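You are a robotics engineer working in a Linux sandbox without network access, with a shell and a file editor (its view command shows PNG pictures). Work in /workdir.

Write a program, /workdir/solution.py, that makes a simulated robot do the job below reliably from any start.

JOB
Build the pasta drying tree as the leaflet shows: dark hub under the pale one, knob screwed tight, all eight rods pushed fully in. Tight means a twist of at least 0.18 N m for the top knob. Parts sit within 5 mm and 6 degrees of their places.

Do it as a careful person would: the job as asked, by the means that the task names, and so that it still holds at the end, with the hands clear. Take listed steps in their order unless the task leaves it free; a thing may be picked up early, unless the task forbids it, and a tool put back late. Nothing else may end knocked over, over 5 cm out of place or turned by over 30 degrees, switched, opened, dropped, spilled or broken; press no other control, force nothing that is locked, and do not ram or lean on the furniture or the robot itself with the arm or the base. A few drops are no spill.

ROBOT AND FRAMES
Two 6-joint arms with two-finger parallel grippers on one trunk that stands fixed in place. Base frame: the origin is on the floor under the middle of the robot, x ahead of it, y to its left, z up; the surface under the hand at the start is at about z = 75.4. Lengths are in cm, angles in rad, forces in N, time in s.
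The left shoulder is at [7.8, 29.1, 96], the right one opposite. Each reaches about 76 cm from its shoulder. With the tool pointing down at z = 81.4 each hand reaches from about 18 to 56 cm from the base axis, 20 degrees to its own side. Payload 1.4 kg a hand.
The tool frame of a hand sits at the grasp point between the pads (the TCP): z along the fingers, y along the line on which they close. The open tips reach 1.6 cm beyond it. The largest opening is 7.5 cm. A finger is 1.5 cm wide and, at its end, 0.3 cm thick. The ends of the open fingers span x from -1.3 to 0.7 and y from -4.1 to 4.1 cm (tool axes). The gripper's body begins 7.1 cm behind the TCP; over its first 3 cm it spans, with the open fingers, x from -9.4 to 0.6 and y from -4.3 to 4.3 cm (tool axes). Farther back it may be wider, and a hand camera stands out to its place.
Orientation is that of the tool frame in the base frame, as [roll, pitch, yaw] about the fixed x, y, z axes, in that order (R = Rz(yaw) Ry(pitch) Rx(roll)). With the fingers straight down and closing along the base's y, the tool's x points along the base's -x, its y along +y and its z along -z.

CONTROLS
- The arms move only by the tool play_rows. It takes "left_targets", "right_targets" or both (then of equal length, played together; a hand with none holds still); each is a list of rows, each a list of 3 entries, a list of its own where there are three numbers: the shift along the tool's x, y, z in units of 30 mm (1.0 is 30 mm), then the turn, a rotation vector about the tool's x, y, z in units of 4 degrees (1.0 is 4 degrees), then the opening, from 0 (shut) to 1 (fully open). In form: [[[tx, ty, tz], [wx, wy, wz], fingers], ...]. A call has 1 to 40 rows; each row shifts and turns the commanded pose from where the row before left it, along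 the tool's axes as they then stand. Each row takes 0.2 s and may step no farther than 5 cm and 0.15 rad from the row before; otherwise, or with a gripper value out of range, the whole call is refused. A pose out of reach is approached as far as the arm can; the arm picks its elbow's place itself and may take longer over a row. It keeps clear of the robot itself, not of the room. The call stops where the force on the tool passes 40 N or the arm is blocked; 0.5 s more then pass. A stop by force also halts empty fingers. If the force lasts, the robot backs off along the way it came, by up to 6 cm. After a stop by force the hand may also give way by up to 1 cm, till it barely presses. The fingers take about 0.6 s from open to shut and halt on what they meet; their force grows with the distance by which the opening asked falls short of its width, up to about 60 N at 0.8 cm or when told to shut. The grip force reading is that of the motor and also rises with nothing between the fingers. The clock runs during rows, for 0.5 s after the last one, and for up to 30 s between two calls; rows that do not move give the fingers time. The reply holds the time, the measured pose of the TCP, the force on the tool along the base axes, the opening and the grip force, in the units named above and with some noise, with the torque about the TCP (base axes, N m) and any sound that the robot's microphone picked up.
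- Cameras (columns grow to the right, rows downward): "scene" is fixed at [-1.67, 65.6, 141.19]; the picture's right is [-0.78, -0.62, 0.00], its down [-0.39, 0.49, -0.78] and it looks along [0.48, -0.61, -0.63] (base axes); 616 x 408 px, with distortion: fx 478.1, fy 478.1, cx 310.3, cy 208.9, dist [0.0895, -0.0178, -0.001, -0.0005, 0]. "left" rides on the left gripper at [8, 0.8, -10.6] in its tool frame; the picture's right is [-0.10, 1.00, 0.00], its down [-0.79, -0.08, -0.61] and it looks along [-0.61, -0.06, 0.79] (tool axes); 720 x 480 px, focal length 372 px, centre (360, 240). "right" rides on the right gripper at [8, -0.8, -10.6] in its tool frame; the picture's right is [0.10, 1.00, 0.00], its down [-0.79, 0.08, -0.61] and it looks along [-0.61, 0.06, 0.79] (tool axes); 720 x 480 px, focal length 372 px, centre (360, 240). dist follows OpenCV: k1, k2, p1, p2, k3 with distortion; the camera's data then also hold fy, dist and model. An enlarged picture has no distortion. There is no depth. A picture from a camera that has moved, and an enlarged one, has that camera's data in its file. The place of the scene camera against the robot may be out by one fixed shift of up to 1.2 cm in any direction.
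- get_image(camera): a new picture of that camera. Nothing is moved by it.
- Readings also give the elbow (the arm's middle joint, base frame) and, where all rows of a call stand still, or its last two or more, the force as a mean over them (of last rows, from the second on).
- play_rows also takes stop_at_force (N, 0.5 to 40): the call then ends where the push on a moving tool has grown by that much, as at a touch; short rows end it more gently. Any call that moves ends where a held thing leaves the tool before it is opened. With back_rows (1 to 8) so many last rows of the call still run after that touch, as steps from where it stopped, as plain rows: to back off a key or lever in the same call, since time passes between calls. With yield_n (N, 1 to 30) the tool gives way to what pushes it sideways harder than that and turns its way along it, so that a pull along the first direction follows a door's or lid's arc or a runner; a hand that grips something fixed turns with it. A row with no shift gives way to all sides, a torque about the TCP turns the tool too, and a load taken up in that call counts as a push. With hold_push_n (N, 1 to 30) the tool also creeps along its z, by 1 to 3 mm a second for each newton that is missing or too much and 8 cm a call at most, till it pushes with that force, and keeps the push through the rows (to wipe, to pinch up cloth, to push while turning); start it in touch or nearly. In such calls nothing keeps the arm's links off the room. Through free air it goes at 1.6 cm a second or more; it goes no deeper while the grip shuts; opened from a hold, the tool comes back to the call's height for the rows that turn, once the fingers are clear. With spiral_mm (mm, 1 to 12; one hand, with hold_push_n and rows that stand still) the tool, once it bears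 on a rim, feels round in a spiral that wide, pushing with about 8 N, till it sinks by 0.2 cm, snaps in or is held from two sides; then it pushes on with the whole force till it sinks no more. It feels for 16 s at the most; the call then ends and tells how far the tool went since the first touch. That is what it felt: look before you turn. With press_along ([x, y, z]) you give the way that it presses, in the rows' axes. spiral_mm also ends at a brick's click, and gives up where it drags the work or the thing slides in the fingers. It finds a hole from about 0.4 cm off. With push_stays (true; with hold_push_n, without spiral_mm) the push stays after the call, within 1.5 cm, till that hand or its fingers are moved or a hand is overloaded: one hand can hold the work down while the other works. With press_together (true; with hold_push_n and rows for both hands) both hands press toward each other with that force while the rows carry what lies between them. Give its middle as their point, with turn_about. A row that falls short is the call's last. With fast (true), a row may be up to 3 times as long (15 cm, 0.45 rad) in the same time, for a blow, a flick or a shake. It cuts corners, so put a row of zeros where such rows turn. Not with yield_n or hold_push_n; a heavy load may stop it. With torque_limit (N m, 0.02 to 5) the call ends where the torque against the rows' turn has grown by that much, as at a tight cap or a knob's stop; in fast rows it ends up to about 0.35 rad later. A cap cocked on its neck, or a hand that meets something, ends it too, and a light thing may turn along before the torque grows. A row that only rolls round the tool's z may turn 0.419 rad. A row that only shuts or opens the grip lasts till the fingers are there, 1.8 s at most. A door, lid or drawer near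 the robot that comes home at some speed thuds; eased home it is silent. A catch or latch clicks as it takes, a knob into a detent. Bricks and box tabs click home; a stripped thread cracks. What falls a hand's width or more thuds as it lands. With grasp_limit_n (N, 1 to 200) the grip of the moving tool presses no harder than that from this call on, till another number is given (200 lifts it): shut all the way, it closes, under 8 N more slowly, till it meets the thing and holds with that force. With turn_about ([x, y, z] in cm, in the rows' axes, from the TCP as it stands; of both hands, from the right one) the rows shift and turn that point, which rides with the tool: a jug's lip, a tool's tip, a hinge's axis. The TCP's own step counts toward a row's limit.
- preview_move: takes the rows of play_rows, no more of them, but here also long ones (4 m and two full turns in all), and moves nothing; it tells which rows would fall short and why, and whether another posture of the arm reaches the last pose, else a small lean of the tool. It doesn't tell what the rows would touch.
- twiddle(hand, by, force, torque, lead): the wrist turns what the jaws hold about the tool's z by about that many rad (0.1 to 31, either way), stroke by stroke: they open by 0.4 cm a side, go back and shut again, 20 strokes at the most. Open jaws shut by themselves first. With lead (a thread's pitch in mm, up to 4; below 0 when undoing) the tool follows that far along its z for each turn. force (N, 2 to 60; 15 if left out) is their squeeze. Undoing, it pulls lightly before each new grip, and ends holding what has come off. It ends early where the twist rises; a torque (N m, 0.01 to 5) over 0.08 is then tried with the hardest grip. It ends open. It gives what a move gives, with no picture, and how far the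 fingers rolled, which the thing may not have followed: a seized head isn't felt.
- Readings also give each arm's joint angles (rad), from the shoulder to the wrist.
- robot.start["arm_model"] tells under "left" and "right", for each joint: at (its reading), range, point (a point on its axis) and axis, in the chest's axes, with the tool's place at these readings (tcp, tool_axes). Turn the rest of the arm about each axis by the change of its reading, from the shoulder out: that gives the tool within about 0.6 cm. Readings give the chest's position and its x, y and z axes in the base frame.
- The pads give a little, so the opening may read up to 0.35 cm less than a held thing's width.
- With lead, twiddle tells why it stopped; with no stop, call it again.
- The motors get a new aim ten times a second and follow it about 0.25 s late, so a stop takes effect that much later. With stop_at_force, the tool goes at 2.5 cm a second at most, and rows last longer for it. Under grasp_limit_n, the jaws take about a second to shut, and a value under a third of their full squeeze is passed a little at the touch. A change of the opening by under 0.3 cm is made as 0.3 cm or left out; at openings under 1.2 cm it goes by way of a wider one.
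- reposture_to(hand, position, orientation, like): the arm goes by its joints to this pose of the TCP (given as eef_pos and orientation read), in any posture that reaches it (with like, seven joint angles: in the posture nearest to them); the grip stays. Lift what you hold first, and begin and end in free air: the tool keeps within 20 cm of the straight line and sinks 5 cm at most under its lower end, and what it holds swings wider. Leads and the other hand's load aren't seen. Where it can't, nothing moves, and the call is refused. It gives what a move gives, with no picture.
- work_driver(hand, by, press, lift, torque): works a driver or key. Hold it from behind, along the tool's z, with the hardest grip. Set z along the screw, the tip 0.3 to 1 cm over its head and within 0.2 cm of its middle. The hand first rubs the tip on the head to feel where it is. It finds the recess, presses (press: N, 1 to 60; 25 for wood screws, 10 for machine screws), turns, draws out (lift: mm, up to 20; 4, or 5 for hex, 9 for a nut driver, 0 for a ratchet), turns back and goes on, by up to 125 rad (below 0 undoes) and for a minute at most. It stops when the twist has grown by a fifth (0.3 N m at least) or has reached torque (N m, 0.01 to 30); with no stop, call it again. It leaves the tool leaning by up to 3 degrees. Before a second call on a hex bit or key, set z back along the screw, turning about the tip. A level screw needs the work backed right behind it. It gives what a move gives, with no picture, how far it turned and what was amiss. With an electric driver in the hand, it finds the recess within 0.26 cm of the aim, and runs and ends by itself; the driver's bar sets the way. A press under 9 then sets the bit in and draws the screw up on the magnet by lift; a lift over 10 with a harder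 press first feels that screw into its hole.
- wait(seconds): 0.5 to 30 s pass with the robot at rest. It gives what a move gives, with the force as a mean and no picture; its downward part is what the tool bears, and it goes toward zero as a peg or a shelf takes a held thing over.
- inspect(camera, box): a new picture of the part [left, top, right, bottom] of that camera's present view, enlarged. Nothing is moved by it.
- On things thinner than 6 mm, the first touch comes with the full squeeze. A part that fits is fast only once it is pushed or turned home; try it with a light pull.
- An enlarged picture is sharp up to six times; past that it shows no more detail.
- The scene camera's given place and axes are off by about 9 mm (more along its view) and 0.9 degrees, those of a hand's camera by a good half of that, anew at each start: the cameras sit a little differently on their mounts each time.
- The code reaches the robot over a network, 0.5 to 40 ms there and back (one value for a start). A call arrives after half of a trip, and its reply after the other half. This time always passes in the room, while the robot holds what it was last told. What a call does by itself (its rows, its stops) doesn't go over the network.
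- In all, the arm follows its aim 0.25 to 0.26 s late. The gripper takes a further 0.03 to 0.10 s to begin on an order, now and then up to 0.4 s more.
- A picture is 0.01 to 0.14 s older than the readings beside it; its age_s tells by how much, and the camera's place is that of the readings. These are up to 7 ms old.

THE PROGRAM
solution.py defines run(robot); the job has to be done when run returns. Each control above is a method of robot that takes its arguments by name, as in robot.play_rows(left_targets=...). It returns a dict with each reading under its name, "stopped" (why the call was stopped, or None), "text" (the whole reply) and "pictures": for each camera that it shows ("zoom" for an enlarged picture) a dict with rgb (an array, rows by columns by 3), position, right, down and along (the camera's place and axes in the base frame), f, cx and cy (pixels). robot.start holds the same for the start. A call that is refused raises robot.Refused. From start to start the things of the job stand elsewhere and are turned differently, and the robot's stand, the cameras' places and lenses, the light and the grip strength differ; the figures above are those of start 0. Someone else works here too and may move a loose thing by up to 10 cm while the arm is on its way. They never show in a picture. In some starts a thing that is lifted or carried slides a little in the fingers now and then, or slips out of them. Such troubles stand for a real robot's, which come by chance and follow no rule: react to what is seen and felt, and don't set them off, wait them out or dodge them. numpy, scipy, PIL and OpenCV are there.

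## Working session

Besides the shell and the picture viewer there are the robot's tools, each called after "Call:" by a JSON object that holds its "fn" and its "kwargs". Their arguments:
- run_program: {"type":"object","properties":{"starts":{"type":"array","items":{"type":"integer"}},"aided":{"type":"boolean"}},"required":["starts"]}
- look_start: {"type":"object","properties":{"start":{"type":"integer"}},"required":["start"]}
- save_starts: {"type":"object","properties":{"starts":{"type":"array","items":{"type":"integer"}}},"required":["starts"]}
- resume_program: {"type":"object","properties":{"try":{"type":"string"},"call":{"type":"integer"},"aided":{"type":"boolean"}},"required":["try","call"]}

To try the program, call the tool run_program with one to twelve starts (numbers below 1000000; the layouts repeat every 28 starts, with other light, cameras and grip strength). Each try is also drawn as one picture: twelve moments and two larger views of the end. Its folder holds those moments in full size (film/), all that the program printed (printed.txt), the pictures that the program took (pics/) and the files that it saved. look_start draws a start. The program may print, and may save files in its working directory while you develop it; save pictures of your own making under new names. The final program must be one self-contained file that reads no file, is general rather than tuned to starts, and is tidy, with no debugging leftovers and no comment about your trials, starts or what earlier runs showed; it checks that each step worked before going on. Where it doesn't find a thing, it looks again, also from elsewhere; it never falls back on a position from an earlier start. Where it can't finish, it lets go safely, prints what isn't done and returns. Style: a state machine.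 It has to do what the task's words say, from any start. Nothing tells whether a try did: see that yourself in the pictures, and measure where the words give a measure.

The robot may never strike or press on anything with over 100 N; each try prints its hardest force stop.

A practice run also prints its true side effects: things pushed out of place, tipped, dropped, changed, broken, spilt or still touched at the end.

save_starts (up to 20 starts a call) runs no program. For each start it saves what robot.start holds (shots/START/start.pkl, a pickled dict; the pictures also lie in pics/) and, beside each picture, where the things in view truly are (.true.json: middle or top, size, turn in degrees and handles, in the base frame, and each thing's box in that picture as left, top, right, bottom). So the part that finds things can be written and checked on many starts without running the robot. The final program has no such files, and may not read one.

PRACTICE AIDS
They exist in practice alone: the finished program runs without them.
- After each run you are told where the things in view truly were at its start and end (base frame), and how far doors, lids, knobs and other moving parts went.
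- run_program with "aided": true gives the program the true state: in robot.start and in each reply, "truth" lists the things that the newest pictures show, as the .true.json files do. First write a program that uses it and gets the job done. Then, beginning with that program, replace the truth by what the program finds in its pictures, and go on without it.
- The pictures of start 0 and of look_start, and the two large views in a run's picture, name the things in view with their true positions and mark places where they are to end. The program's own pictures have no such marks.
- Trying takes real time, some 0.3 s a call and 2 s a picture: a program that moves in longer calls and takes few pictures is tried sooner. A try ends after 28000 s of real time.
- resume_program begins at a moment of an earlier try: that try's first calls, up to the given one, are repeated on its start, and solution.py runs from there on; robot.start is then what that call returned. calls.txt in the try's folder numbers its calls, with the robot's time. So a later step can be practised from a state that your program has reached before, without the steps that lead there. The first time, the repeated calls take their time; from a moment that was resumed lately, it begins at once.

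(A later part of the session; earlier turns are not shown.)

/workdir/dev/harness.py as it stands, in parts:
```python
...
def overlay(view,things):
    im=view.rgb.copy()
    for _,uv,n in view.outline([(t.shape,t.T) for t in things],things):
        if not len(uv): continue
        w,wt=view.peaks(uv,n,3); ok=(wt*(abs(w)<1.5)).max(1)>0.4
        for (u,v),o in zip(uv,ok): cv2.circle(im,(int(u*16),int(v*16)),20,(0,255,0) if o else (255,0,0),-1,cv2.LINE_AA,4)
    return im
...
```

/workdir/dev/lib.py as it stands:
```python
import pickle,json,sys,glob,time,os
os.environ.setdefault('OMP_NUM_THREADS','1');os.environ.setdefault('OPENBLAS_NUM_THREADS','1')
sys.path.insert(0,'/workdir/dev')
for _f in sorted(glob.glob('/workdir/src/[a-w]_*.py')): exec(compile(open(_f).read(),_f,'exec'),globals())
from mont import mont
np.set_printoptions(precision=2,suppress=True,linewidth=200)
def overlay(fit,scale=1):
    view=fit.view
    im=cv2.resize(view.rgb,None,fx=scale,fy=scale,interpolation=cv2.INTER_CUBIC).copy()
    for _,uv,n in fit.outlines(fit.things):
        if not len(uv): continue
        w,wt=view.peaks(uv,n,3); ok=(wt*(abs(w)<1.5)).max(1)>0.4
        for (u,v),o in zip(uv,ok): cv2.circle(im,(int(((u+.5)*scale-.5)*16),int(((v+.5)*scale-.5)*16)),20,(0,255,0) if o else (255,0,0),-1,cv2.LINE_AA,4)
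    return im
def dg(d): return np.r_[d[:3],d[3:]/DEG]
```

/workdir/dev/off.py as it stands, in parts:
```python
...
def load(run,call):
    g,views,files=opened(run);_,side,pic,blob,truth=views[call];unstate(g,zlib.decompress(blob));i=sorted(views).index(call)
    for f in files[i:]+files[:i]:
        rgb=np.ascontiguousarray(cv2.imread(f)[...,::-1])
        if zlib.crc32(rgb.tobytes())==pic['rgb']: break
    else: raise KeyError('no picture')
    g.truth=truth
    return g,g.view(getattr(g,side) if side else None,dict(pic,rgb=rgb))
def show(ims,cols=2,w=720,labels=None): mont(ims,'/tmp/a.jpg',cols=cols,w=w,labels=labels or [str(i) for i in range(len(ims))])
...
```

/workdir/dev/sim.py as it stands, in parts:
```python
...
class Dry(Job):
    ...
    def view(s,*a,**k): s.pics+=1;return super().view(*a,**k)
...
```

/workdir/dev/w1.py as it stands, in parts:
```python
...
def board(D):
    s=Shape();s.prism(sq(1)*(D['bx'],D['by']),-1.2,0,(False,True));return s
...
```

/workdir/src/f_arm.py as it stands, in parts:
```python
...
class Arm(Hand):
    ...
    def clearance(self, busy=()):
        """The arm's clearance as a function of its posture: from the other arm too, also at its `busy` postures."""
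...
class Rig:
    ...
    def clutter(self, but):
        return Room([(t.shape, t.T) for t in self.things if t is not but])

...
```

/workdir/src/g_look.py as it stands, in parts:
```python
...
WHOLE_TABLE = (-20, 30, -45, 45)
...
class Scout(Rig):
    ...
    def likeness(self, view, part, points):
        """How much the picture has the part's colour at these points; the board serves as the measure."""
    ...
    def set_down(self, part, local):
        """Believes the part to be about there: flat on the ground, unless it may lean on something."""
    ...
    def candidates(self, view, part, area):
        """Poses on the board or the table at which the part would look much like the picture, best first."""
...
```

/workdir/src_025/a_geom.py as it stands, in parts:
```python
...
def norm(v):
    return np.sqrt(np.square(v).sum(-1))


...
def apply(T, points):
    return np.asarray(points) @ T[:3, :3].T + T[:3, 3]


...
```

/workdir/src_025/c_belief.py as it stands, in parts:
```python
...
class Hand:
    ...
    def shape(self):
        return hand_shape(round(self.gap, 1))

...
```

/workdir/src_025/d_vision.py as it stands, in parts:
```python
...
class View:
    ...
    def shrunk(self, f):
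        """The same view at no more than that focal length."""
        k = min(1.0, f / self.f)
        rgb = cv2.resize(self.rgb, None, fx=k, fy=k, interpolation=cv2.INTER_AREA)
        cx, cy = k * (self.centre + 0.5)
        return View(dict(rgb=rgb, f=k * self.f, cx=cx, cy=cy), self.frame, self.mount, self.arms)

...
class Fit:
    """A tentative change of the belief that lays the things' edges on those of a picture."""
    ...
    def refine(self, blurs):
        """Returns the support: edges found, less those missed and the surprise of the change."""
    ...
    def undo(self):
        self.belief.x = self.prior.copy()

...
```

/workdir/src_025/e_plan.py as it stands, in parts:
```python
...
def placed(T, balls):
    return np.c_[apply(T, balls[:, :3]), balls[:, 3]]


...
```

View /tmp/a.jpg

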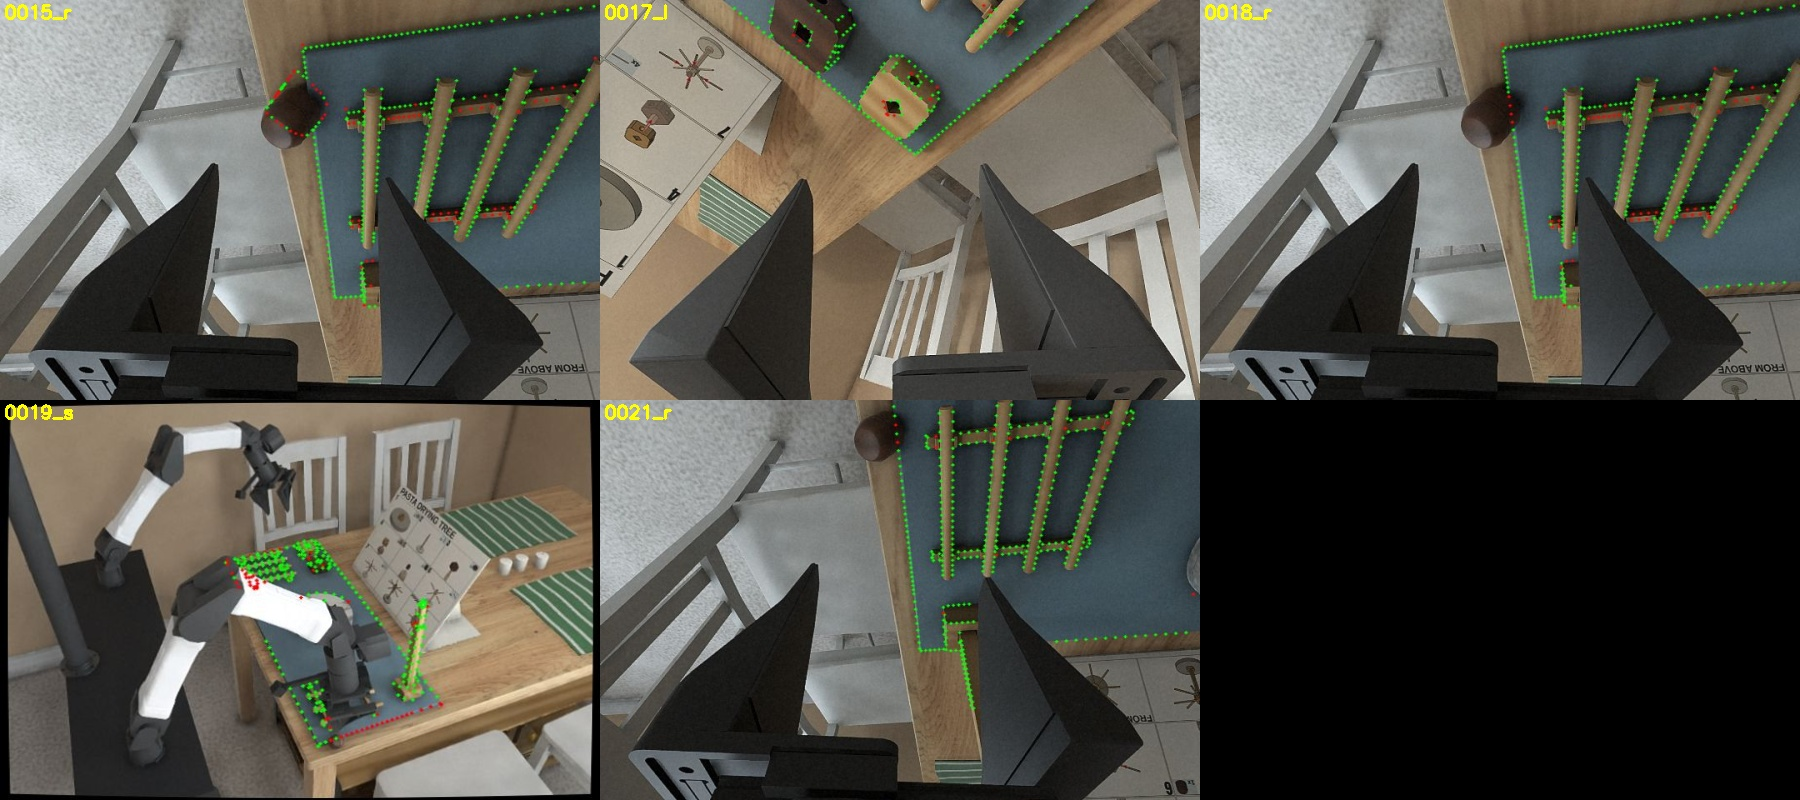

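```bash
cd /workdir && cat src/d_vision.py; cat dev/t31.py; cat dev/harness.py | head -120
```

```text
# ---------------------------------------------------------------- fitting the shapes' edges to pictures

SHAPE_DOUBT = spread(0.025, 0.15)
DEPTH_DOUBT = 0.003
SLIP_STEP = 0.05
SLIPS = np.arange(-90, 91) * SLIP_STEP


def given_pose(picture):
    u, _, v = np.linalg.svd(np.c_[picture["right"], picture["down"], picture["along"]])
    return pose(u @ v, picture["position"])


class View:
    """A picture from a camera that is fixed at `mount` in a frame; the arms may stand in its way."""

    def __init__(self, picture, frame, mount, arms=()):
        self.frame, self.mount, self.arms = frame, mount, arms
        self.balls = np.vstack([np.zeros((0, 4))] + [arm.balls(arm.q) for arm in arms if arm is not frame])
        self.rgb, self.f = picture["rgb"], picture["f"]
        self.centre = np.array([picture["cx"], picture["cy"]]) - 0.5
        self.size = np.array(self.rgb.shape[1::-1])
        if "dist" in picture:
            K = np.array([[self.f, 0, self.centre[0]], [0, self.f, self.centre[1]], [0, 0, 1]])
            self.rgb = cv2.undistort(self.rgb, K, np.array(picture["dist"]))

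    def tone(self):
        """Brightness, warmth and greenness, on a log scale."""
        mix = np.array([[1, 1, 1], [2.5, 0, -2.5], [-1.5, 3, -1.5]], np.float32) / 3
        return cv2.GaussianBlur(np.log(self.rgb.astype(np.float32) + 25.0) @ mix.T, (0, 0), 0.8)

    @property
    def T(self):
        return self.frame.T @ self.mount

    def pixels(self, P):
        """Where points in the camera's axes fall in the picture."""
        return self.centre + self.f * P[..., :2] / np.maximum(P[..., 2:], 0.5)

    def shows(self, P):
        uv = self.pixels(P)
        return (P[..., 2] > 1) & (uv > 5).all(-1) & (uv < self.size - 6).all(-1)

    def may_show(self, thing):
        P = apply(inv(self.T) @ thing.T, np.vstack([thing.shape.corners, thing.shape.points[:1]]))
        uv = self.pixels(P)
        return P[:, 2].max() > 1 and (uv.max(0) > -100).all() and (uv.min(0) < self.size + 100).all()

    def tones(self, points):
        uv = self.pixels(apply(inv(self.T), points)).round().astype(int).clip(0, self.size - 1)
        return self.tone[uv[:, 1], uv[:, 0]]

    def sees(self, points, things, halo=0.0):
        seen = self.shows(apply(inv(self.T), points))
        seen[seen] = ~self.blocked(points[seen], things, halo)
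        return seen

    def blocked(self, points, things, halo=0.0):
        """Which of these points (base frame) the things or the arms hide; other arms count with a halo."""
        eye, hidden = self.T[:3, 3], np.zeros(len(points), bool)
        for thing in (*self.arms, *things):
            into = inv(thing.T)
            margin = 0.12 + halo * (thing is not self.frame) if thing in self.arms else -0.02
            hidden |= thing.shape.hides(apply(into, eye), apply(into, points), margin)
        rays, centres = points - eye, self.balls[:, :3] - eye
        lengths, along = np.square(rays).sum(1)[:, None], rays @ centres.T
        t = np.clip(along / lengths, 0, 1)
        squares = np.square(centres).sum(1) - 2 * t * along + t * t * lengths
        return hidden | (squares < (self.balls[:, 3] + halo) ** 2).any(1)

    def outline(self, shapes, things, gap=7.0):
        """For each (shape, pose): its edge points in sight (own frame), their pixels and their normals."""
        into, found = inv(self.T), []
        for shape, T in shapes:
            M = into @ T
            eye = inv(M)[:3, 3]
            points, tangents = shape.edges(eye, gap / self.f)
            keep = self.shows(apply(M, points)) & ~shape.hides(eye, points, -0.02)
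            found.append((M, points[keep], tangents[keep], apply(T, points[keep])))
        hidden = self.blocked(np.vstack([np.zeros((0, 3))] + [f[3] for f in found]), things)
        out = []
        for (M, points, tangents, _), gone in zip(found, np.split(hidden, np.cumsum([len(f[1]) for f in found], dtype=int))):
            P, t = apply(M, points[~gone]), tangents[~gone] @ M[:3, :3].T
            along = t[:, :2] * P[:, 2:] - P[:, :2] * t[:, 2:]
            out.append((points[~gone], self.pixels(P), along[:, ::-1] * (1, -1) / (norm(along)[:, None] + 1e-9)))
        return out

    def slopes(self, uv, normals, reach):
        """How steeply the picture changes across each sample, at each offset within reach."""
        across, total = np.arange(-reach - 2, reach + 3)[None, :, None] * normals[:, None], 0
        for s in (-3.0, -1.5, 0.0, 1.5, 3.0):
            cells = ((uv + s * normals[:, ::-1] * (1, -1))[:, None] + across).astype(np.float32)
            total = total + cv2.remap(self.tone, cells, None, cv2.INTER_CUBIC, borderMode=cv2.BORDER_REPLICATE)
        return norm(total[:, 2:] - total[:, :-2]) / 10

    def grain(self):
        uv = grid(0.05, 1, 0.05, 1, 0.07) * self.size
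        return np.median(self.slopes(uv, np.tile([1.0, 0.0], (len(uv), 1)), 3))

    def peaks(self, uv, normals, reach):
        """Offsets of the picture's edges across each sample, and a weight for each (zero where there is none)."""
        g = self.slopes(uv, normals, reach)
        a, b, c = g[:, :-2], g[:, 1:-1], g[:, 2:]
        top = (b >= a) & (b > c)
        where = np.arange(-reach, reach + 1) + top * 0.5 * (a - c) / np.minimum(a - 2 * b + c, -1e-9)
        floor = 0.002 + 2.3 * self.grain + 0.17 * g.max(1, keepdims=True)
        return where, top * b ** 4 / (b ** 4 + floor ** 4)

    def shrunk(self, f):
        """The same view at no more than that focal length."""
        k = min(1.0, f / self.f)
        rgb = cv2.resize(self.rgb, None, fx=k, fy=k, interpolation=cv2.INTER_AREA)
        cx, cy = k * (self.centre + 0.5)
        return View(dict(rgb=rgb, f=k * self.f, cx=cx, cy=cy), self.frame, self.mount, self.arms)

    def response(self):
        """For twelve directions, how clearly an edge runs across that direction, at half size."""
        small = cv2.resize(self.tone, None, fx=0.5, fy=0.5, interpolation=cv2.INTER_AREA)
        gx, gy = [cv2.Sobel(small, cv2.CV_32F, *d, scale=0.125) for d in ((1, 0), (0, 1))]
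        xx, xy, yy = (gx * gx).sum(2), (gx * gy).sum(2), (gy * gy).sum(2)
        maps = []
        for a in np.arange(12) * 15 * DEG:
            across = math.cos(a) ** 2 * xx + math.sin(2 * a) * xy + math.sin(a) ** 2 * yy
            e = np.maximum(3 * across - 2 * (xx + yy), 0) / (xx + yy + 0.02 ** 2)
            maps.append(cv2.GaussianBlur(e, (0, 0), 1.0) - 0.7 * cv2.GaussianBlur(e, (0, 0), 5.0))
        return np.pad(maps, ((0, 0), (1, 1), (1, 1)))

    def match(self, uv, normals, shifts):
        """How well an outline lies on the picture's edges when it is moved by each of the shifts."""
        bins = np.round(np.arctan2(normals[:, 1], normals[:, 0]) / (15 * DEG)).astype(int) % 12
        cells = np.round(uv / 2 + 0.75).astype(int) + np.round(shifts[:, None] / 2).astype(int)
        rows, columns = self.response.shape[1:]
        return self.response[bins, cells[..., 1].clip(0, rows - 1), cells[..., 0].clip(0, columns - 1)].sum(1)

    def relative(self, thing):
        """The thing's pose in the camera's axes, and its nudge there for a change of the belief."""
        M = inv(self.T) @ thing.T
        return M, thing.slope() - carry(self.mount @ M) @ self.frame.slope()

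    def drift(self, thing, point):
        """How a point of a thing slides and rolls in the picture with the belief, and where it is there."""
        M, A = self.relative(thing)
        A, P, R = carry(shift(*point)) @ A, apply(M, point), M[:3, :3]
        slide = self.f / P[2] * np.c_[np.eye(2), -P[:2] / P[2]] @ R @ A[:3]
        return np.vstack([slide, unit(P) @ R @ A[3:]]), self.pixels(P)

    def breaks(self, points, things):
        """How clearly the picture breaks off across all of some lines, step by step, and where they are in sight."""
        seen = minimum_filter1d(self.sees(points.reshape(-1, 3), things, 0.35).reshape(points.shape[:2]), 7)
        tone = cv2.remap(self.tone, self.pixels(apply(inv(self.T), points)).astype(np.float32), None, cv2.INTER_LINEAR)
        change = gaussian_filter1d(tone, 1.3, axis=1, order=1)
        change = norm(change - median_filter(change, (1, 15, 1))) + 0.001
        change, seen = np.exp((seen * np.log(change)).sum(0) / np.maximum(seen.sum(0), 1)), seen.sum(0) >= 3
        floor = 0.006 + 3 * np.percentile(change[seen], 35) if seen.any() else 1.0
        return seen * (change == maximum_filter1d(change, 7)) * change ** 2 / (change ** 2 + floor ** 2), seen

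    def shaft_end(self, thing, things):
        """A point on the clearest end of a shaft's silhouette, how much farther along the axis it shows, and the doubt of that."""
        bare, girth = thing.shape.shaft
        eye, score, ends = apply(inv(thing.T), self.T[:3, 3]), -0.3 * np.minimum(np.abs(SLIPS), 1), []
        for z, outward in bare:
            facing = max(0.0, outward * (eye[2] - z) / norm(eye[:2]))
            rim = girth[girth @ unit(eye[:2]) * (-1 if facing else 1) > 0.55 * norm(girth)]
            clarity, seen = self.breaks(apply(thing.T, np.stack([level(rim, z + outward * s) for s in SLIPS], 1)),
                                        [t for t in things if t is not thing])
            face = np.zeros(5 + round(2 * facing * girth.max() / SLIP_STEP))
            score += (clarity - 0.35 * seen - np.r_[face, np.cumsum(clarity ** 4)][:len(SLIPS)])[::outward]
            ends.append((clarity[::outward], np.r_[rim.mean(0), z]))
        best, odds = score.argmax(), np.exp(10 * (score - score.max()))
        clarity, point = max(ends, key=lambda end: end[0][best])
        doubt = math.sqrt(np.average((SLIPS - SLIPS[best]) ** 2, weights=odds * (odds > 0.05)))
        return (point, SLIPS[best], doubt) if clarity[best] > 0.4 and doubt < 0.6 else None


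class Fit:
    """A tentative change of the belief that lays the things' edges on those of a picture."""

    def __init__(self, belief, view, things, others=()):
        self.belief, self.view = belief, view
        self.things, self.others = [[t for t in some if view.may_show(t)] for some in (things, others)]
        self.prior = belief.x.copy()
        self.found, self.sought, self.cost, self.gain = {}, {}, 0.0, None

    def share(self, thing):
        return self.found.get(thing, 0.0) / max(self.sought.get(thing, 0), 1)

    @property
    def overall(self):
        return sum(self.found.values()) / max(sum(self.sought.values()), 1)

    @property
    def clean(self):
        return self.overall > 0.8 and all(self.share(t) > 0.7 for t, count in self.sought.items() if count > 25)

    def outlines(self, things):
        return self.view.outline([(t.shape, t.T) for t in things], self.things + self.others)

    def evidence(self, thing, samples, blur):
        """Normal equations for the thing's nudge against the camera, no surer than the shapes are."""
        (points, uv, normals, where, weight), view = samples, self.view
        M, A = view.relative(thing)
        P = apply(M, points)
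        scale = view.f / P[:, 2:]
        miss = where - ((view.pixels(P) - uv) * normals).sum(1)[:, None]
        width = np.hypot(blur, 0.02 * scale)
        w = weight * np.exp(-0.5 * (miss / width) ** 2)
        w /= (w.sum(1, keepdims=True) + 0.25) * (1.5 * width) ** 2
        self.found[thing] = (weight * (np.abs(miss) < np.hypot(1.2, 0.04 * scale))).max(1).sum()
        self.sought[thing] = len(points)
        pull = scale * np.c_[normals, -(normals * P[:, :2]).sum(1) / P[:, 2]] @ M[:3, :3]
        middle = points.mean(0)
        J = np.c_[pull, cross(points - middle, pull)]
        H, g = (J * w.sum(1, keepdims=True)).T @ J, J.T @ (w * miss).sum(1)
        depth = DEPTH_DOUBT * np.r_[P.mean(0) @ M[:3, :3], 0, 0, 0]
        soften = np.linalg.inv(np.eye(6) + H @ (np.diag(SHAPE_DOUBT ** 2) + np.outer(depth, depth)))
        return carry(shift(*middle)) @ A, soften @ H, soften @ g

    def refine(self, blurs):
        """Returns the support: edges found, less those missed and the surprise of the change."""
        belief = self.belief
        for blur in blurs:
            self.found, self.sought, self.gain = {}, {}, None
            sets = [(thing, (points, uv, normals, *self.view.peaks(uv, normals, int(2.5 * blur + 3))))
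                    for thing, (points, uv, normals) in zip(self.things, self.outlines(self.things)) if len(points) > 3]
            for _ in range(3 if sets else 0):
                A, H, g = zip(*[self.evidence(thing, samples, blur) for thing, samples in sets])
                A, H, g = np.vstack(A), block_diag(*H), np.concatenate(g)
                spill = belief.cov @ A.T
                weigh = np.linalg.inv(np.eye(len(g)) + H @ A @ spill)
                pull = weigh @ (g + H @ A @ (belief.x - self.prior))
                belief.x = self.prior + spill @ pull
                self.cost, self.gain = pull @ A @ spill @ pull, (spill, weigh @ H)
        return sum(self.found.values()) - 0.25 * sum(self.sought.values()) - 0.5 * self.cost

    def guesses(self, movers, count):
        """Beliefs under which the movers, slid and rolled across the picture, lie well on its edges."""
        belief, view, out = self.belief, self.view, []
        outlines = self.outlines(movers)
        lead, (points, _, _) = max(zip(movers, outlines), key=lambda pair: len(pair[1][0]))
        uv, normals = [np.vstack([o[k] for o in outlines]) for k in (1, 2)]
        if len(points) < 6:
            return out
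        uv, normals = uv[::1 + len(uv) // 250], normals[::1 + len(uv) // 250]
        J, pivot = view.drift(lead, points.mean(0))
        S = J @ belief.cov @ J.T + np.diag([4.0, 4.0, 1e-5])
        reach = np.minimum(3 * np.sqrt(np.diag(S)), (130, 130, 0.3))
        axes = [np.arange(-(r // 2), r // 2 + 1) * 2 for r in reach[:2]]
        shifts = np.stack(np.meshgrid(*axes), -1).reshape(-1, 2)
        step = 5.0 / norm(uv - pivot).mean()
        for roll in np.arange(-(reach[2] // step), reach[2] // step + 1) * step:
            R = rz(roll)[:2, :2]
            tries = level(shifts, roll)
            score = view.match(pivot + (uv - pivot) @ R.T, normals @ R.T, shifts)
            score = (score - 0.15 * (tries @ np.linalg.inv(S) * tries).sum(1)).reshape(len(axes[1]), -1)
            tops = np.flatnonzero(score >= cv2.dilate(score, np.ones((5, 5))))
            out += [(score.flat[i], tries[i]) for i in tops[np.argsort(-score.flat[tops])[:count]]]
        out.sort(key=lambda guess: -guess[0])
        apart = [d for score, d in out[:count] if score > 0.5 * out[0][0] and (norm(d[:2]) > 5 or d[2])]
        return [belief.x + belief.cov @ J.T @ np.linalg.solve(S, d) for d in apart]

    def shakes(self, movers, count):
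        """Beliefs drawn at random under which the movers keep their place in the picture."""
        belief, points = self.belief, [apply(t.T, o[0]) for t, o in zip(movers, self.outlines(movers))]
        lead = max(zip(movers, points), key=lambda pair: len(pair[1]))[0]
        if sum(map(len, points)) < 6:
            return []
        J, _ = self.view.drift(lead, apply(inv(lead.T), np.vstack(points).mean(0)))
        values, vectors = np.linalg.eigh(belief.cov)
        draws = belief.rng.normal(size=(count, len(values))) * np.sqrt(values.clip(0)) @ vectors.T
        undo = np.linalg.solve(J @ belief.cov @ J.T + np.diag([25.0, 25.0, 1e-4]), J @ belief.cov)
        return list(belief.x + draws - draws @ J.T @ undo)

    def search(self, *groups, count=3, rounds=0):
        """Refines from the best first guesses for each group of things in turn, and anew while much is missed."""
        def best_of(starts, blurs):
            results = []
            for self.belief.x in starts:
                results.append((self.refine(blurs), self.belief.x))
            self.belief.x = max(results, key=lambda result: result[0])[1]

        best = (-np.inf, None)
        for k in range(1 + rounds):
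            for movers in groups:
                best_of([self.belief.x] + self.guesses(movers, count) + self.shakes(movers, 5 * (k > 0)), (6, 3.5, 2))
            best = max(best, (self.refine((2, 1.2, 1)), self.belief.x), key=lambda result: result[0])
            self.belief.x = best[1]
            if self.clean:
                break
        return self.refine((1,))

    def undo(self):
        self.belief.x = self.prior.copy()

    def anew(self):
        self.undo()
        return Fit(self.belief, self.view, self.things)

    def commit(self):
        if self.gain is not None:
            spill, weigh = self.gain
            cov = self.belief.cov - spill @ weigh @ spill.T
            self.belief.cov = (cov + cov.T) / 2


def true_mount(side, picture):
    """Where the camera really sits on the hand, from the outline of the open fingers."""
    belief = Belief()
    camera, fingers = Frame(belief, "camera"), Frame(belief, "fingers", open_fingers_shape())
    camera.put(None, camera_mount(side), 0.5, 0.3)
    fingers.put(None, np.eye(4), 0, 0)
    fit, results = Fit(belief, View(picture, camera, np.eye(4)), [fingers]), []
    for depth in (-0.7, 0.0, 0.7):
        belief.x = fit.prior + depth * (np.arange(12) == 2)
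        results.append((fit.search([fingers]), camera.T))
    return max(results, key=lambda result: result[0])[1]


from off import *
import sys,time
TRUE={'dark hub':'dark hub','pale hub':'pale hub','knob':'top knob'}
def sightings(self, view, part, area=WHOLE_TABLE):
    part.anchor, tried, out = None, [], []
    others, room = self.things, self.clutter(part)
    middle = apply(self.board.T, (np.mean(area[:2]), np.mean(area[2:]), 0))
    coarse = view if area is WHOLE_TABLE else view.shrunk(13 * norm(middle - view.T[:3, 3]))
    for T in self.candidates(coarse, part, area):
        place = apply(T, part.kind.middle)
        near = [R for p, R in tried if norm(place - p) < 2]
        if len(tried) > 19: break
        if len(near) > 11 or sum(R[2] @ T[2, :3] > 0.9 for R in near) > 3: continue
        self.set_down(part, T)
        if room.clearance(placed(part.T, part.shape.balls)) < -1.0: continue
        tried.append((place, T[:3, :3]))
        rough, fit = Fit(self.belief, coarse, [part], others), Fit(self.belief, view, [part], others)
        rough.refine((4, 2.5, 1.5)); fit.refine((2, 1.2, 1))
        merit = fit.found.get(part, 0) / (fit.sought.get(part, 0) + 5) - 0.005 * fit.cost
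        balls = placed(part.T, part.shape.balls)
        like=self.likeness(view, part, balls[:, :3]).mean()
        if room.clearance(balls) > -0.6 and like > 0.15: out.append((merit,part.T[:3,3],fit.sought.get(part,0),like))
        fit.undo()
    part.anchor=None
    return sorted(out,key=lambda o:-o[0])
for run in sys.argv[1:]:
    g,views,files=opened(run);n=0
    for call in sorted(views):
        if call>160: break
        g,v=load(run,call)
        if call<8:
            if v.frame is g.tripod: continue
            # survey views: the board is fitted only later
            g0=snap(run,min(int(f.split('_')[-1][:-4]) for f in glob.glob(f'/workdir/runs/{run}/snap_*.pkl') if not f.endswith('_0.pkl')))
        if not g.board.known or not g.truth: continue
        tr={t['name']:np.array(t['centre']) for t in g.truth}
        loose=[p for p in (*g.hubs,g.knob) if not p.fitted and p.parent not in g.arms and not p.begun]
        if call>=8:
            near=[p for p in loose if TRUE[p.name] in tr and norm(tr[TRUE[p.name]]-v.T[:3,3])<30 and v.sees(tr[TRUE[p.name]][None]+(0,0,2),[])[0]]
            if not near or n>3: continue
        n+=1
        for p in loose: p.anchor=None
        g.examine(v)
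        for p in loose:
            s=sightings(g,v,p);t=tr.get(TRUE[p.name],np.zeros(3))
            good=[o for o in s if norm(o[1]-t)<2.2];bad=[o for o in s if norm(o[1]-t)>=4]
            f=lambda o:f"{o[0][0]:.2f} n{o[0][2]} l{o[0][3]:.2f} d{norm(o[0][1]-v.T[:3,3]):.0f}" if o else '-'
            if good or bad and bad[0][0]>0.45: print(run[4:],call,f'f{v.f:.0f}',p.name,'| true',f(good),'| false',f(bad),bad[0][1].round(0) if bad else '',flush=True)
# ---- development harness (never part of the final program)
import zlib, pickle, time, os, sys, glob, traceback
np.set_printoptions(precision=2,suppress=True,linewidth=220)
def dg(d): return np.r_[d[:3],d[3:]/DEG]
LOG=[];CALLS=[0];T0=time.time()
def overlay(view,things):
    im=view.rgb.copy()
    for _,uv,n in view.outline([(t.shape,t.T) for t in things],things):
        if not len(uv): continue
        w,wt=view.peaks(uv,n,3); ok=(wt*(abs(w)<1.5)).max(1)>0.4
        for (u,v),o in zip(uv,ok): cv2.circle(im,(int(u*16),int(v*16)),20,(0,255,0) if o else (255,0,0),-1,cv2.LINE_AA,4)
    return im
class Tap:
    def __init__(s,robot): s.robot=robot;s.start=robot.start;s.Refused=robot.Refused;s.truth={t['name']:t for t in robot.start.get('truth') or []}
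    def __getattr__(s,name):
        f=getattr(s.robot,name)
        def g(**k):
            CALLS[0]+=1
            r=f(**k);s.last=r
            if r.get('truth'): s.all=r['truth'];s.truth.update({t['name']:t for t in r['truth']})
            return r
        return g
def extra(r): return ' | '.join(l for l in r['text'].split('\n') if l and not l.startswith(('left_','right_','chest','clock','left joints','right joints')))
_call=Rig.call
def call(self,control,**k):
    st=_call(self,control,**k);r=self.reply
    for a in self.arms:
        if a.side+'_targets' in k or k.get('hand')==a.side or control=='wait':
            n=len(k.get(a.side+'_targets',[]))
            print(f"  #{CALLS[0]} t{r['clock']:.1f} {a.side[0].upper()} {control[:4]} n{n} p{a.T[:3,3]} F{a.reading('ft_force')} M{a.reading('torque')} g{a.gap} {float(a.reading('gripper_force')):.0f}",{x:y for x,y in k.items() if not x.endswith('targets') and control!='reposture_to'} or '',r['stopped'] or '',extra(r))
    LOG.append(dict(call=CALLS[0],control=control,args=k,reply={x:y for x,y in r.items() if x!='pictures'},q=[a.q for a in self.arms],aimed=[a.aimed for a in self.arms],T=[a.T for a in self.arms]))
    return st
Rig.call=call
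_examine=Scout.examine
def examine(self,view,*targets):
    before={t:inv(view.T)@t.T for t in targets};Tb=inv(self.board.T)@view.frame.T;x0=self.belief.x.copy()
    out=_examine(self,view,*targets)
    f=Fit(self.belief,view,self.things);x=self.belief.x.copy();f.refine((1,));self.belief.x=x
    name=getattr(view.frame,'side','scene')
    print(f"  #{CALLS[0]} look {name} f{view.f:.0f} hand{dg(offset(Tb,inv(self.board.T)@view.frame.T))}",' '.join(f"{t.name}:{f.found[t]:.0f}/{f.sought[t]}" for t in f.sought),'|',' '.join(f"{t.name}{'' if t in out else '(NO)'}{dg(offset(before[t],inv(view.T)@t.T))}" for t in targets))
    cv2.imwrite(f'v{CALLS[0]:04d}_{name}.jpg',overlay(view,self.things)[...,::-1],[1,80])
    LOG.append(dict(call=CALLS[0],control='look',side=name,q=[a.q for a in self.arms],T=inv(self.board.T)@view.frame.T,things={t.name:inv(self.board.T)@t.T for t in self.things},sought={t.name:n for t,n in f.sought.items()}))
    return out
Scout.examine=examine
def frames_of(g): return [g.tripod,g.board,g.base,g.post,*g.hubs,g.knob,*g.rods]+g.arms
def state(g):
    frames=frames_of(g);ids={id(f):i for i,f in enumerate(frames)}
    def enc(v):
        if id(v) in ids: return ('@',ids[id(v)])
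        if isinstance(v,(list,tuple,set)): return type(v)(enc(x) for x in v)
        if isinstance(v,dict): return {enc(k):enc(x) for k,x in v.items()}
        return v
    skip=('belief','shape','rig','robot','rests','reply','surroundings','arms','hubs','rods','parts','kind')
    return pickle.dumps(dict(x=g.belief.x,cov=g.belief.cov,calls=CALLS[0],clock=g.reply['clock'],reply={k:v for k,v in g.reply.items() if k not in('pictures','truth')},
        state=[{k:enc(v) for k,v in vars(f).items() if k not in skip and not callable(v)} for f in frames+[g]]))
def unstate(g,blob):
    d=pickle.loads(blob);frames=frames_of(g);g.belief.x,g.belief.cov=d['x'],d['cov'];CALLS[0]=d['calls'];g.reply=d['reply']
    def dec(v):
        if isinstance(v,tuple) and len(v)==2 and isinstance(v[0],str) and v[0]=='@': return frames[v[1]]
        if isinstance(v,(list,tuple,set)): return type(v)(dec(x) for x in v)
        if isinstance(v,dict): return {dec(k):dec(x) for k,x in v.items()}
        return v
    for f,st in zip(frames+[g],d['state']): vars(f).update({k:dec(v) for k,v in st.items()})
    return d
def start_of(g): return {k:v for k,v in g.robot.start.items() if k!='truth'}
_view=Rig.view
def view(self,arm,picture=None,around=()):
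    v=_view(self,arm,picture,around)
    if picture is None and isinstance(self.robot,Tap):
        if not os.path.exists('start.pkl'): pickle.dump(start_of(self),open('start.pkl','wb'))
        pic=dict(next(iter(self.robot.last['pictures'].values())));pic['rgb']=zlib.crc32(np.ascontiguousarray(pic['rgb']).tobytes())
        with open('views.pkl','ab') as f: pickle.dump((CALLS[0],arm and arm.side,pic,zlib.compress(state(self),1),self.robot.last.get('truth')),f)
    return v
Rig.view=view
def snapshot(g,tag):
    """Remembers the state as of the latest call (which must be one that returns readings)."""
    g.call('wait',seconds=0.5)
    if not os.path.exists('start.pkl'): pickle.dump(start_of(g),open('start.pkl','wb'))
    open(f'snap_{tag}.pkl','wb').write(state(g));print(f'SNAP {tag} call {CALLS[0]} clock {g.reply["clock"]}')
def restore(cls,robot,run,tag):
    now=robot.start;robot.start=pickle.load(open(f'/workdir/runs/{run}/start.pkl','rb'));g=cls(robot);d=unstate(g,open(f'/workdir/runs/{run}/snap_{tag}.pkl','rb').read())
    print('restored; clock',d['clock'],now['clock']);g.call('wait',seconds=0.5);return g
def run(robot):
    try: experiment(Tap(robot))
    except Exception: traceback.print_exc(file=sys.stdout)
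    finally:
        pickle.dump(LOG,open('log.pkl','wb'));print('.'*2400);print('wall %.0f cpu %.0f calls %d'%(time.time()-T0,time.process_time(),CALLS[0]))
```

```bash
cd /workdir/dev && cat > t35.py <<'E'
# replay a confirm: t35.py RUN call part [x y]
from off import *
import sys
def sightings(self, view, part, area=WHOLE_TABLE, verbose=True):
    part.anchor, tried, out = None, [], []
    others, room = self.things, self.clutter(part)
    middle = apply(self.board.T, (np.mean(area[:2]), np.mean(area[2:]), 0))
    coarse = view if area is WHOLE_TABLE else view.shrunk(13 * norm(middle - view.T[:3, 3]))
    cs=self.candidates(coarse, part, area);print(len(cs),'candidates')
    for T in cs:
        place = apply(T, part.kind.middle)
        near = [R for p, R in tried if norm(place - p) < 2]
        if len(tried) > 19: break
        if len(near) > 11 or sum(R[2] @ T[2, :3] > 0.9 for R in near) > 3: continue
        self.set_down(part, T)
        c0=room.clearance(placed(part.T, part.shape.balls))
        if c0 < -1.0: print('clash',place,T[:3,2],c0);continue
        tried.append((place, T[:3, :3]))
        rough, fit = Fit(self.belief, coarse, [part], others), Fit(self.belief, view, [part], others)
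        rough.refine((4, 2.5, 1.5)); fit.refine((2, 1.2, 1))
        balls = placed(part.T, part.shape.balls)
        like=self.likeness(view, part, balls[:, :3]).mean()
        merit = fit.found.get(part, 0) / (fit.sought.get(part, 0) + 7) - 0.005 * fit.cost+ 0.3 * min(like - 0.3, 0)
        print(place,T[:3,2],'->',part.T[:3,3],part.T[:3,2],f'merit {merit:.2f} {fit.found.get(part,0):.0f}/{fit.sought.get(part,0)} cost {fit.cost:.1f} like {like:.2f} clear {room.clearance(balls):.2f}')
        out.append((merit,overlay(view,[part])))
        fit.undo()
    part.anchor=None
    return sorted(out,key=lambda o:-o[0])
if __name__=='__main__':
    g,v=load(sys.argv[1],int(sys.argv[2]));p=[p for p in g.parts if p.name==sys.argv[3]][0]
    print([t for t in g.truth if p.name in t['name']])
    x,y,_=p.place if p.known else (float(sys.argv[4]),float(sys.argv[5]),0)
    print('believed',p.known and p.T[:3,3],x,y)
    o=sightings(g,v,p,(x-3,x+3,y-3,y+3))
    show([i for _,i in o[:4]] or [v.rgb],2,720)
E
python3 t35.py 026_start108 16 knob
```

```text
[{'name': 'top knob', 'centre': [44.7, -36.5, 77.6], 'size': [3.2, 3.2, 3.2], 'yaw': 131.0, 'tilt': 30, 'foot_top_z': [75.1, 80.1]}]
believed [ 44.24 -35.58  77.22] -12.546235177110912 -38.65458769994545
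56 candidates
[-11.7  -39.55   0.4 ] [0.5  0.87 0.  ] -> [ 45.35 -36.68  77.15] [0.38 0.92 0.01] merit 0.43 43/92 cost 1.0 like 0.50 clear -0.02
[-13.1  -38.15   0.3 ] [ 0.  0. -1.] -> [ 43.95 -35.59  76.54] [-0.06  0.07 -1.  ] merit 0.40 43/99 cost 1.9 like 0.36 clear -0.73
[-12.75 -38.5    0.4 ] [0.5  0.87 0.  ] -> [ 44.03 -35.62  76.97] [0.54 0.83 0.14] merit 0.31 31/93 cost 0.7 like 0.48 clear -0.97
clash [-12.05 -38.5    0.4 ] [ 0.5  -0.87  0.  ] -1.2000000000000113
[-11.7 -39.2   0.4] [-0.87  0.5   0.  ] -> [ 44.89 -36.13  77.18] [-0.73  0.68  0.11] merit 0.57 52/83 cost 1.6 like 0.62 clear -0.79
[-11.7 -39.2   0.4] [-0.5   0.87  0.  ] -> [ 44.63 -35.98  77.5 ] [-0.66  0.72  0.19] merit 0.48 47/87 cost 3.4 like 0.62 clear -0.50
clash [-13.1  -38.15   0.3 ] [0. 0. 1.] -1.2200000000000073
[-13.1 -37.8   1.6] [-0.5   0.87  0.  ] -> [ 43.77 -34.93  78.22] [-0.46  0.89 -0.08] merit 0.29 30/90 cost 0.7 like 0.26 clear -0.11
[-12.75 -37.8    1.6 ] [ 0.5  -0.87  0.  ] -> [ 44.02 -35.37  77.93] [ 0.45 -0.88  0.12] merit 0.33 32/87 cost 1.8 like 0.64 clear -0.39
[-12.05 -39.55   0.3 ] [ 0.  0. -1.] -> [ 44.72 -36.35  77.1 ] [ 0.05  0.1  -0.99] merit 0.42 45/99 cost 0.9 like 0.56 clear -0.28
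[-12.75 -37.8    1.6 ] [0. 1. 0.] -> [ 43.92 -34.8   77.98] [-0.33  0.94 -0.1 ] merit 0.31 34/87 cost 3.2 like 0.20 clear -0.30
[-12.75 -38.85   0.3 ] [ 0.  0. -1.] -> [ 43.91 -35.81  76.72] [-0.06 -0.03 -1.  ] merit 0.43 48/103 cost 0.2 like 0.41 clear -0.61
clash [-12.4 -38.5   0.3] [0. 0. 1.] -1.0154123000545667
[-11.35 -38.85   0.3 ] [0. 0. 1.] -> [ 45.27 -36.14  76.83] [-0.18 -0.05  0.98] merit 0.43 36/74 cost 1.3 like 0.54 clear -0.41
[-13.1  -38.85   0.3 ] [0. 0. 1.] -> [ 43.38 -35.92  77.66] [-0.11  0.14  0.98] merit 0.43 39/81 cost 2.8 like 0.46 clear -0.44
```

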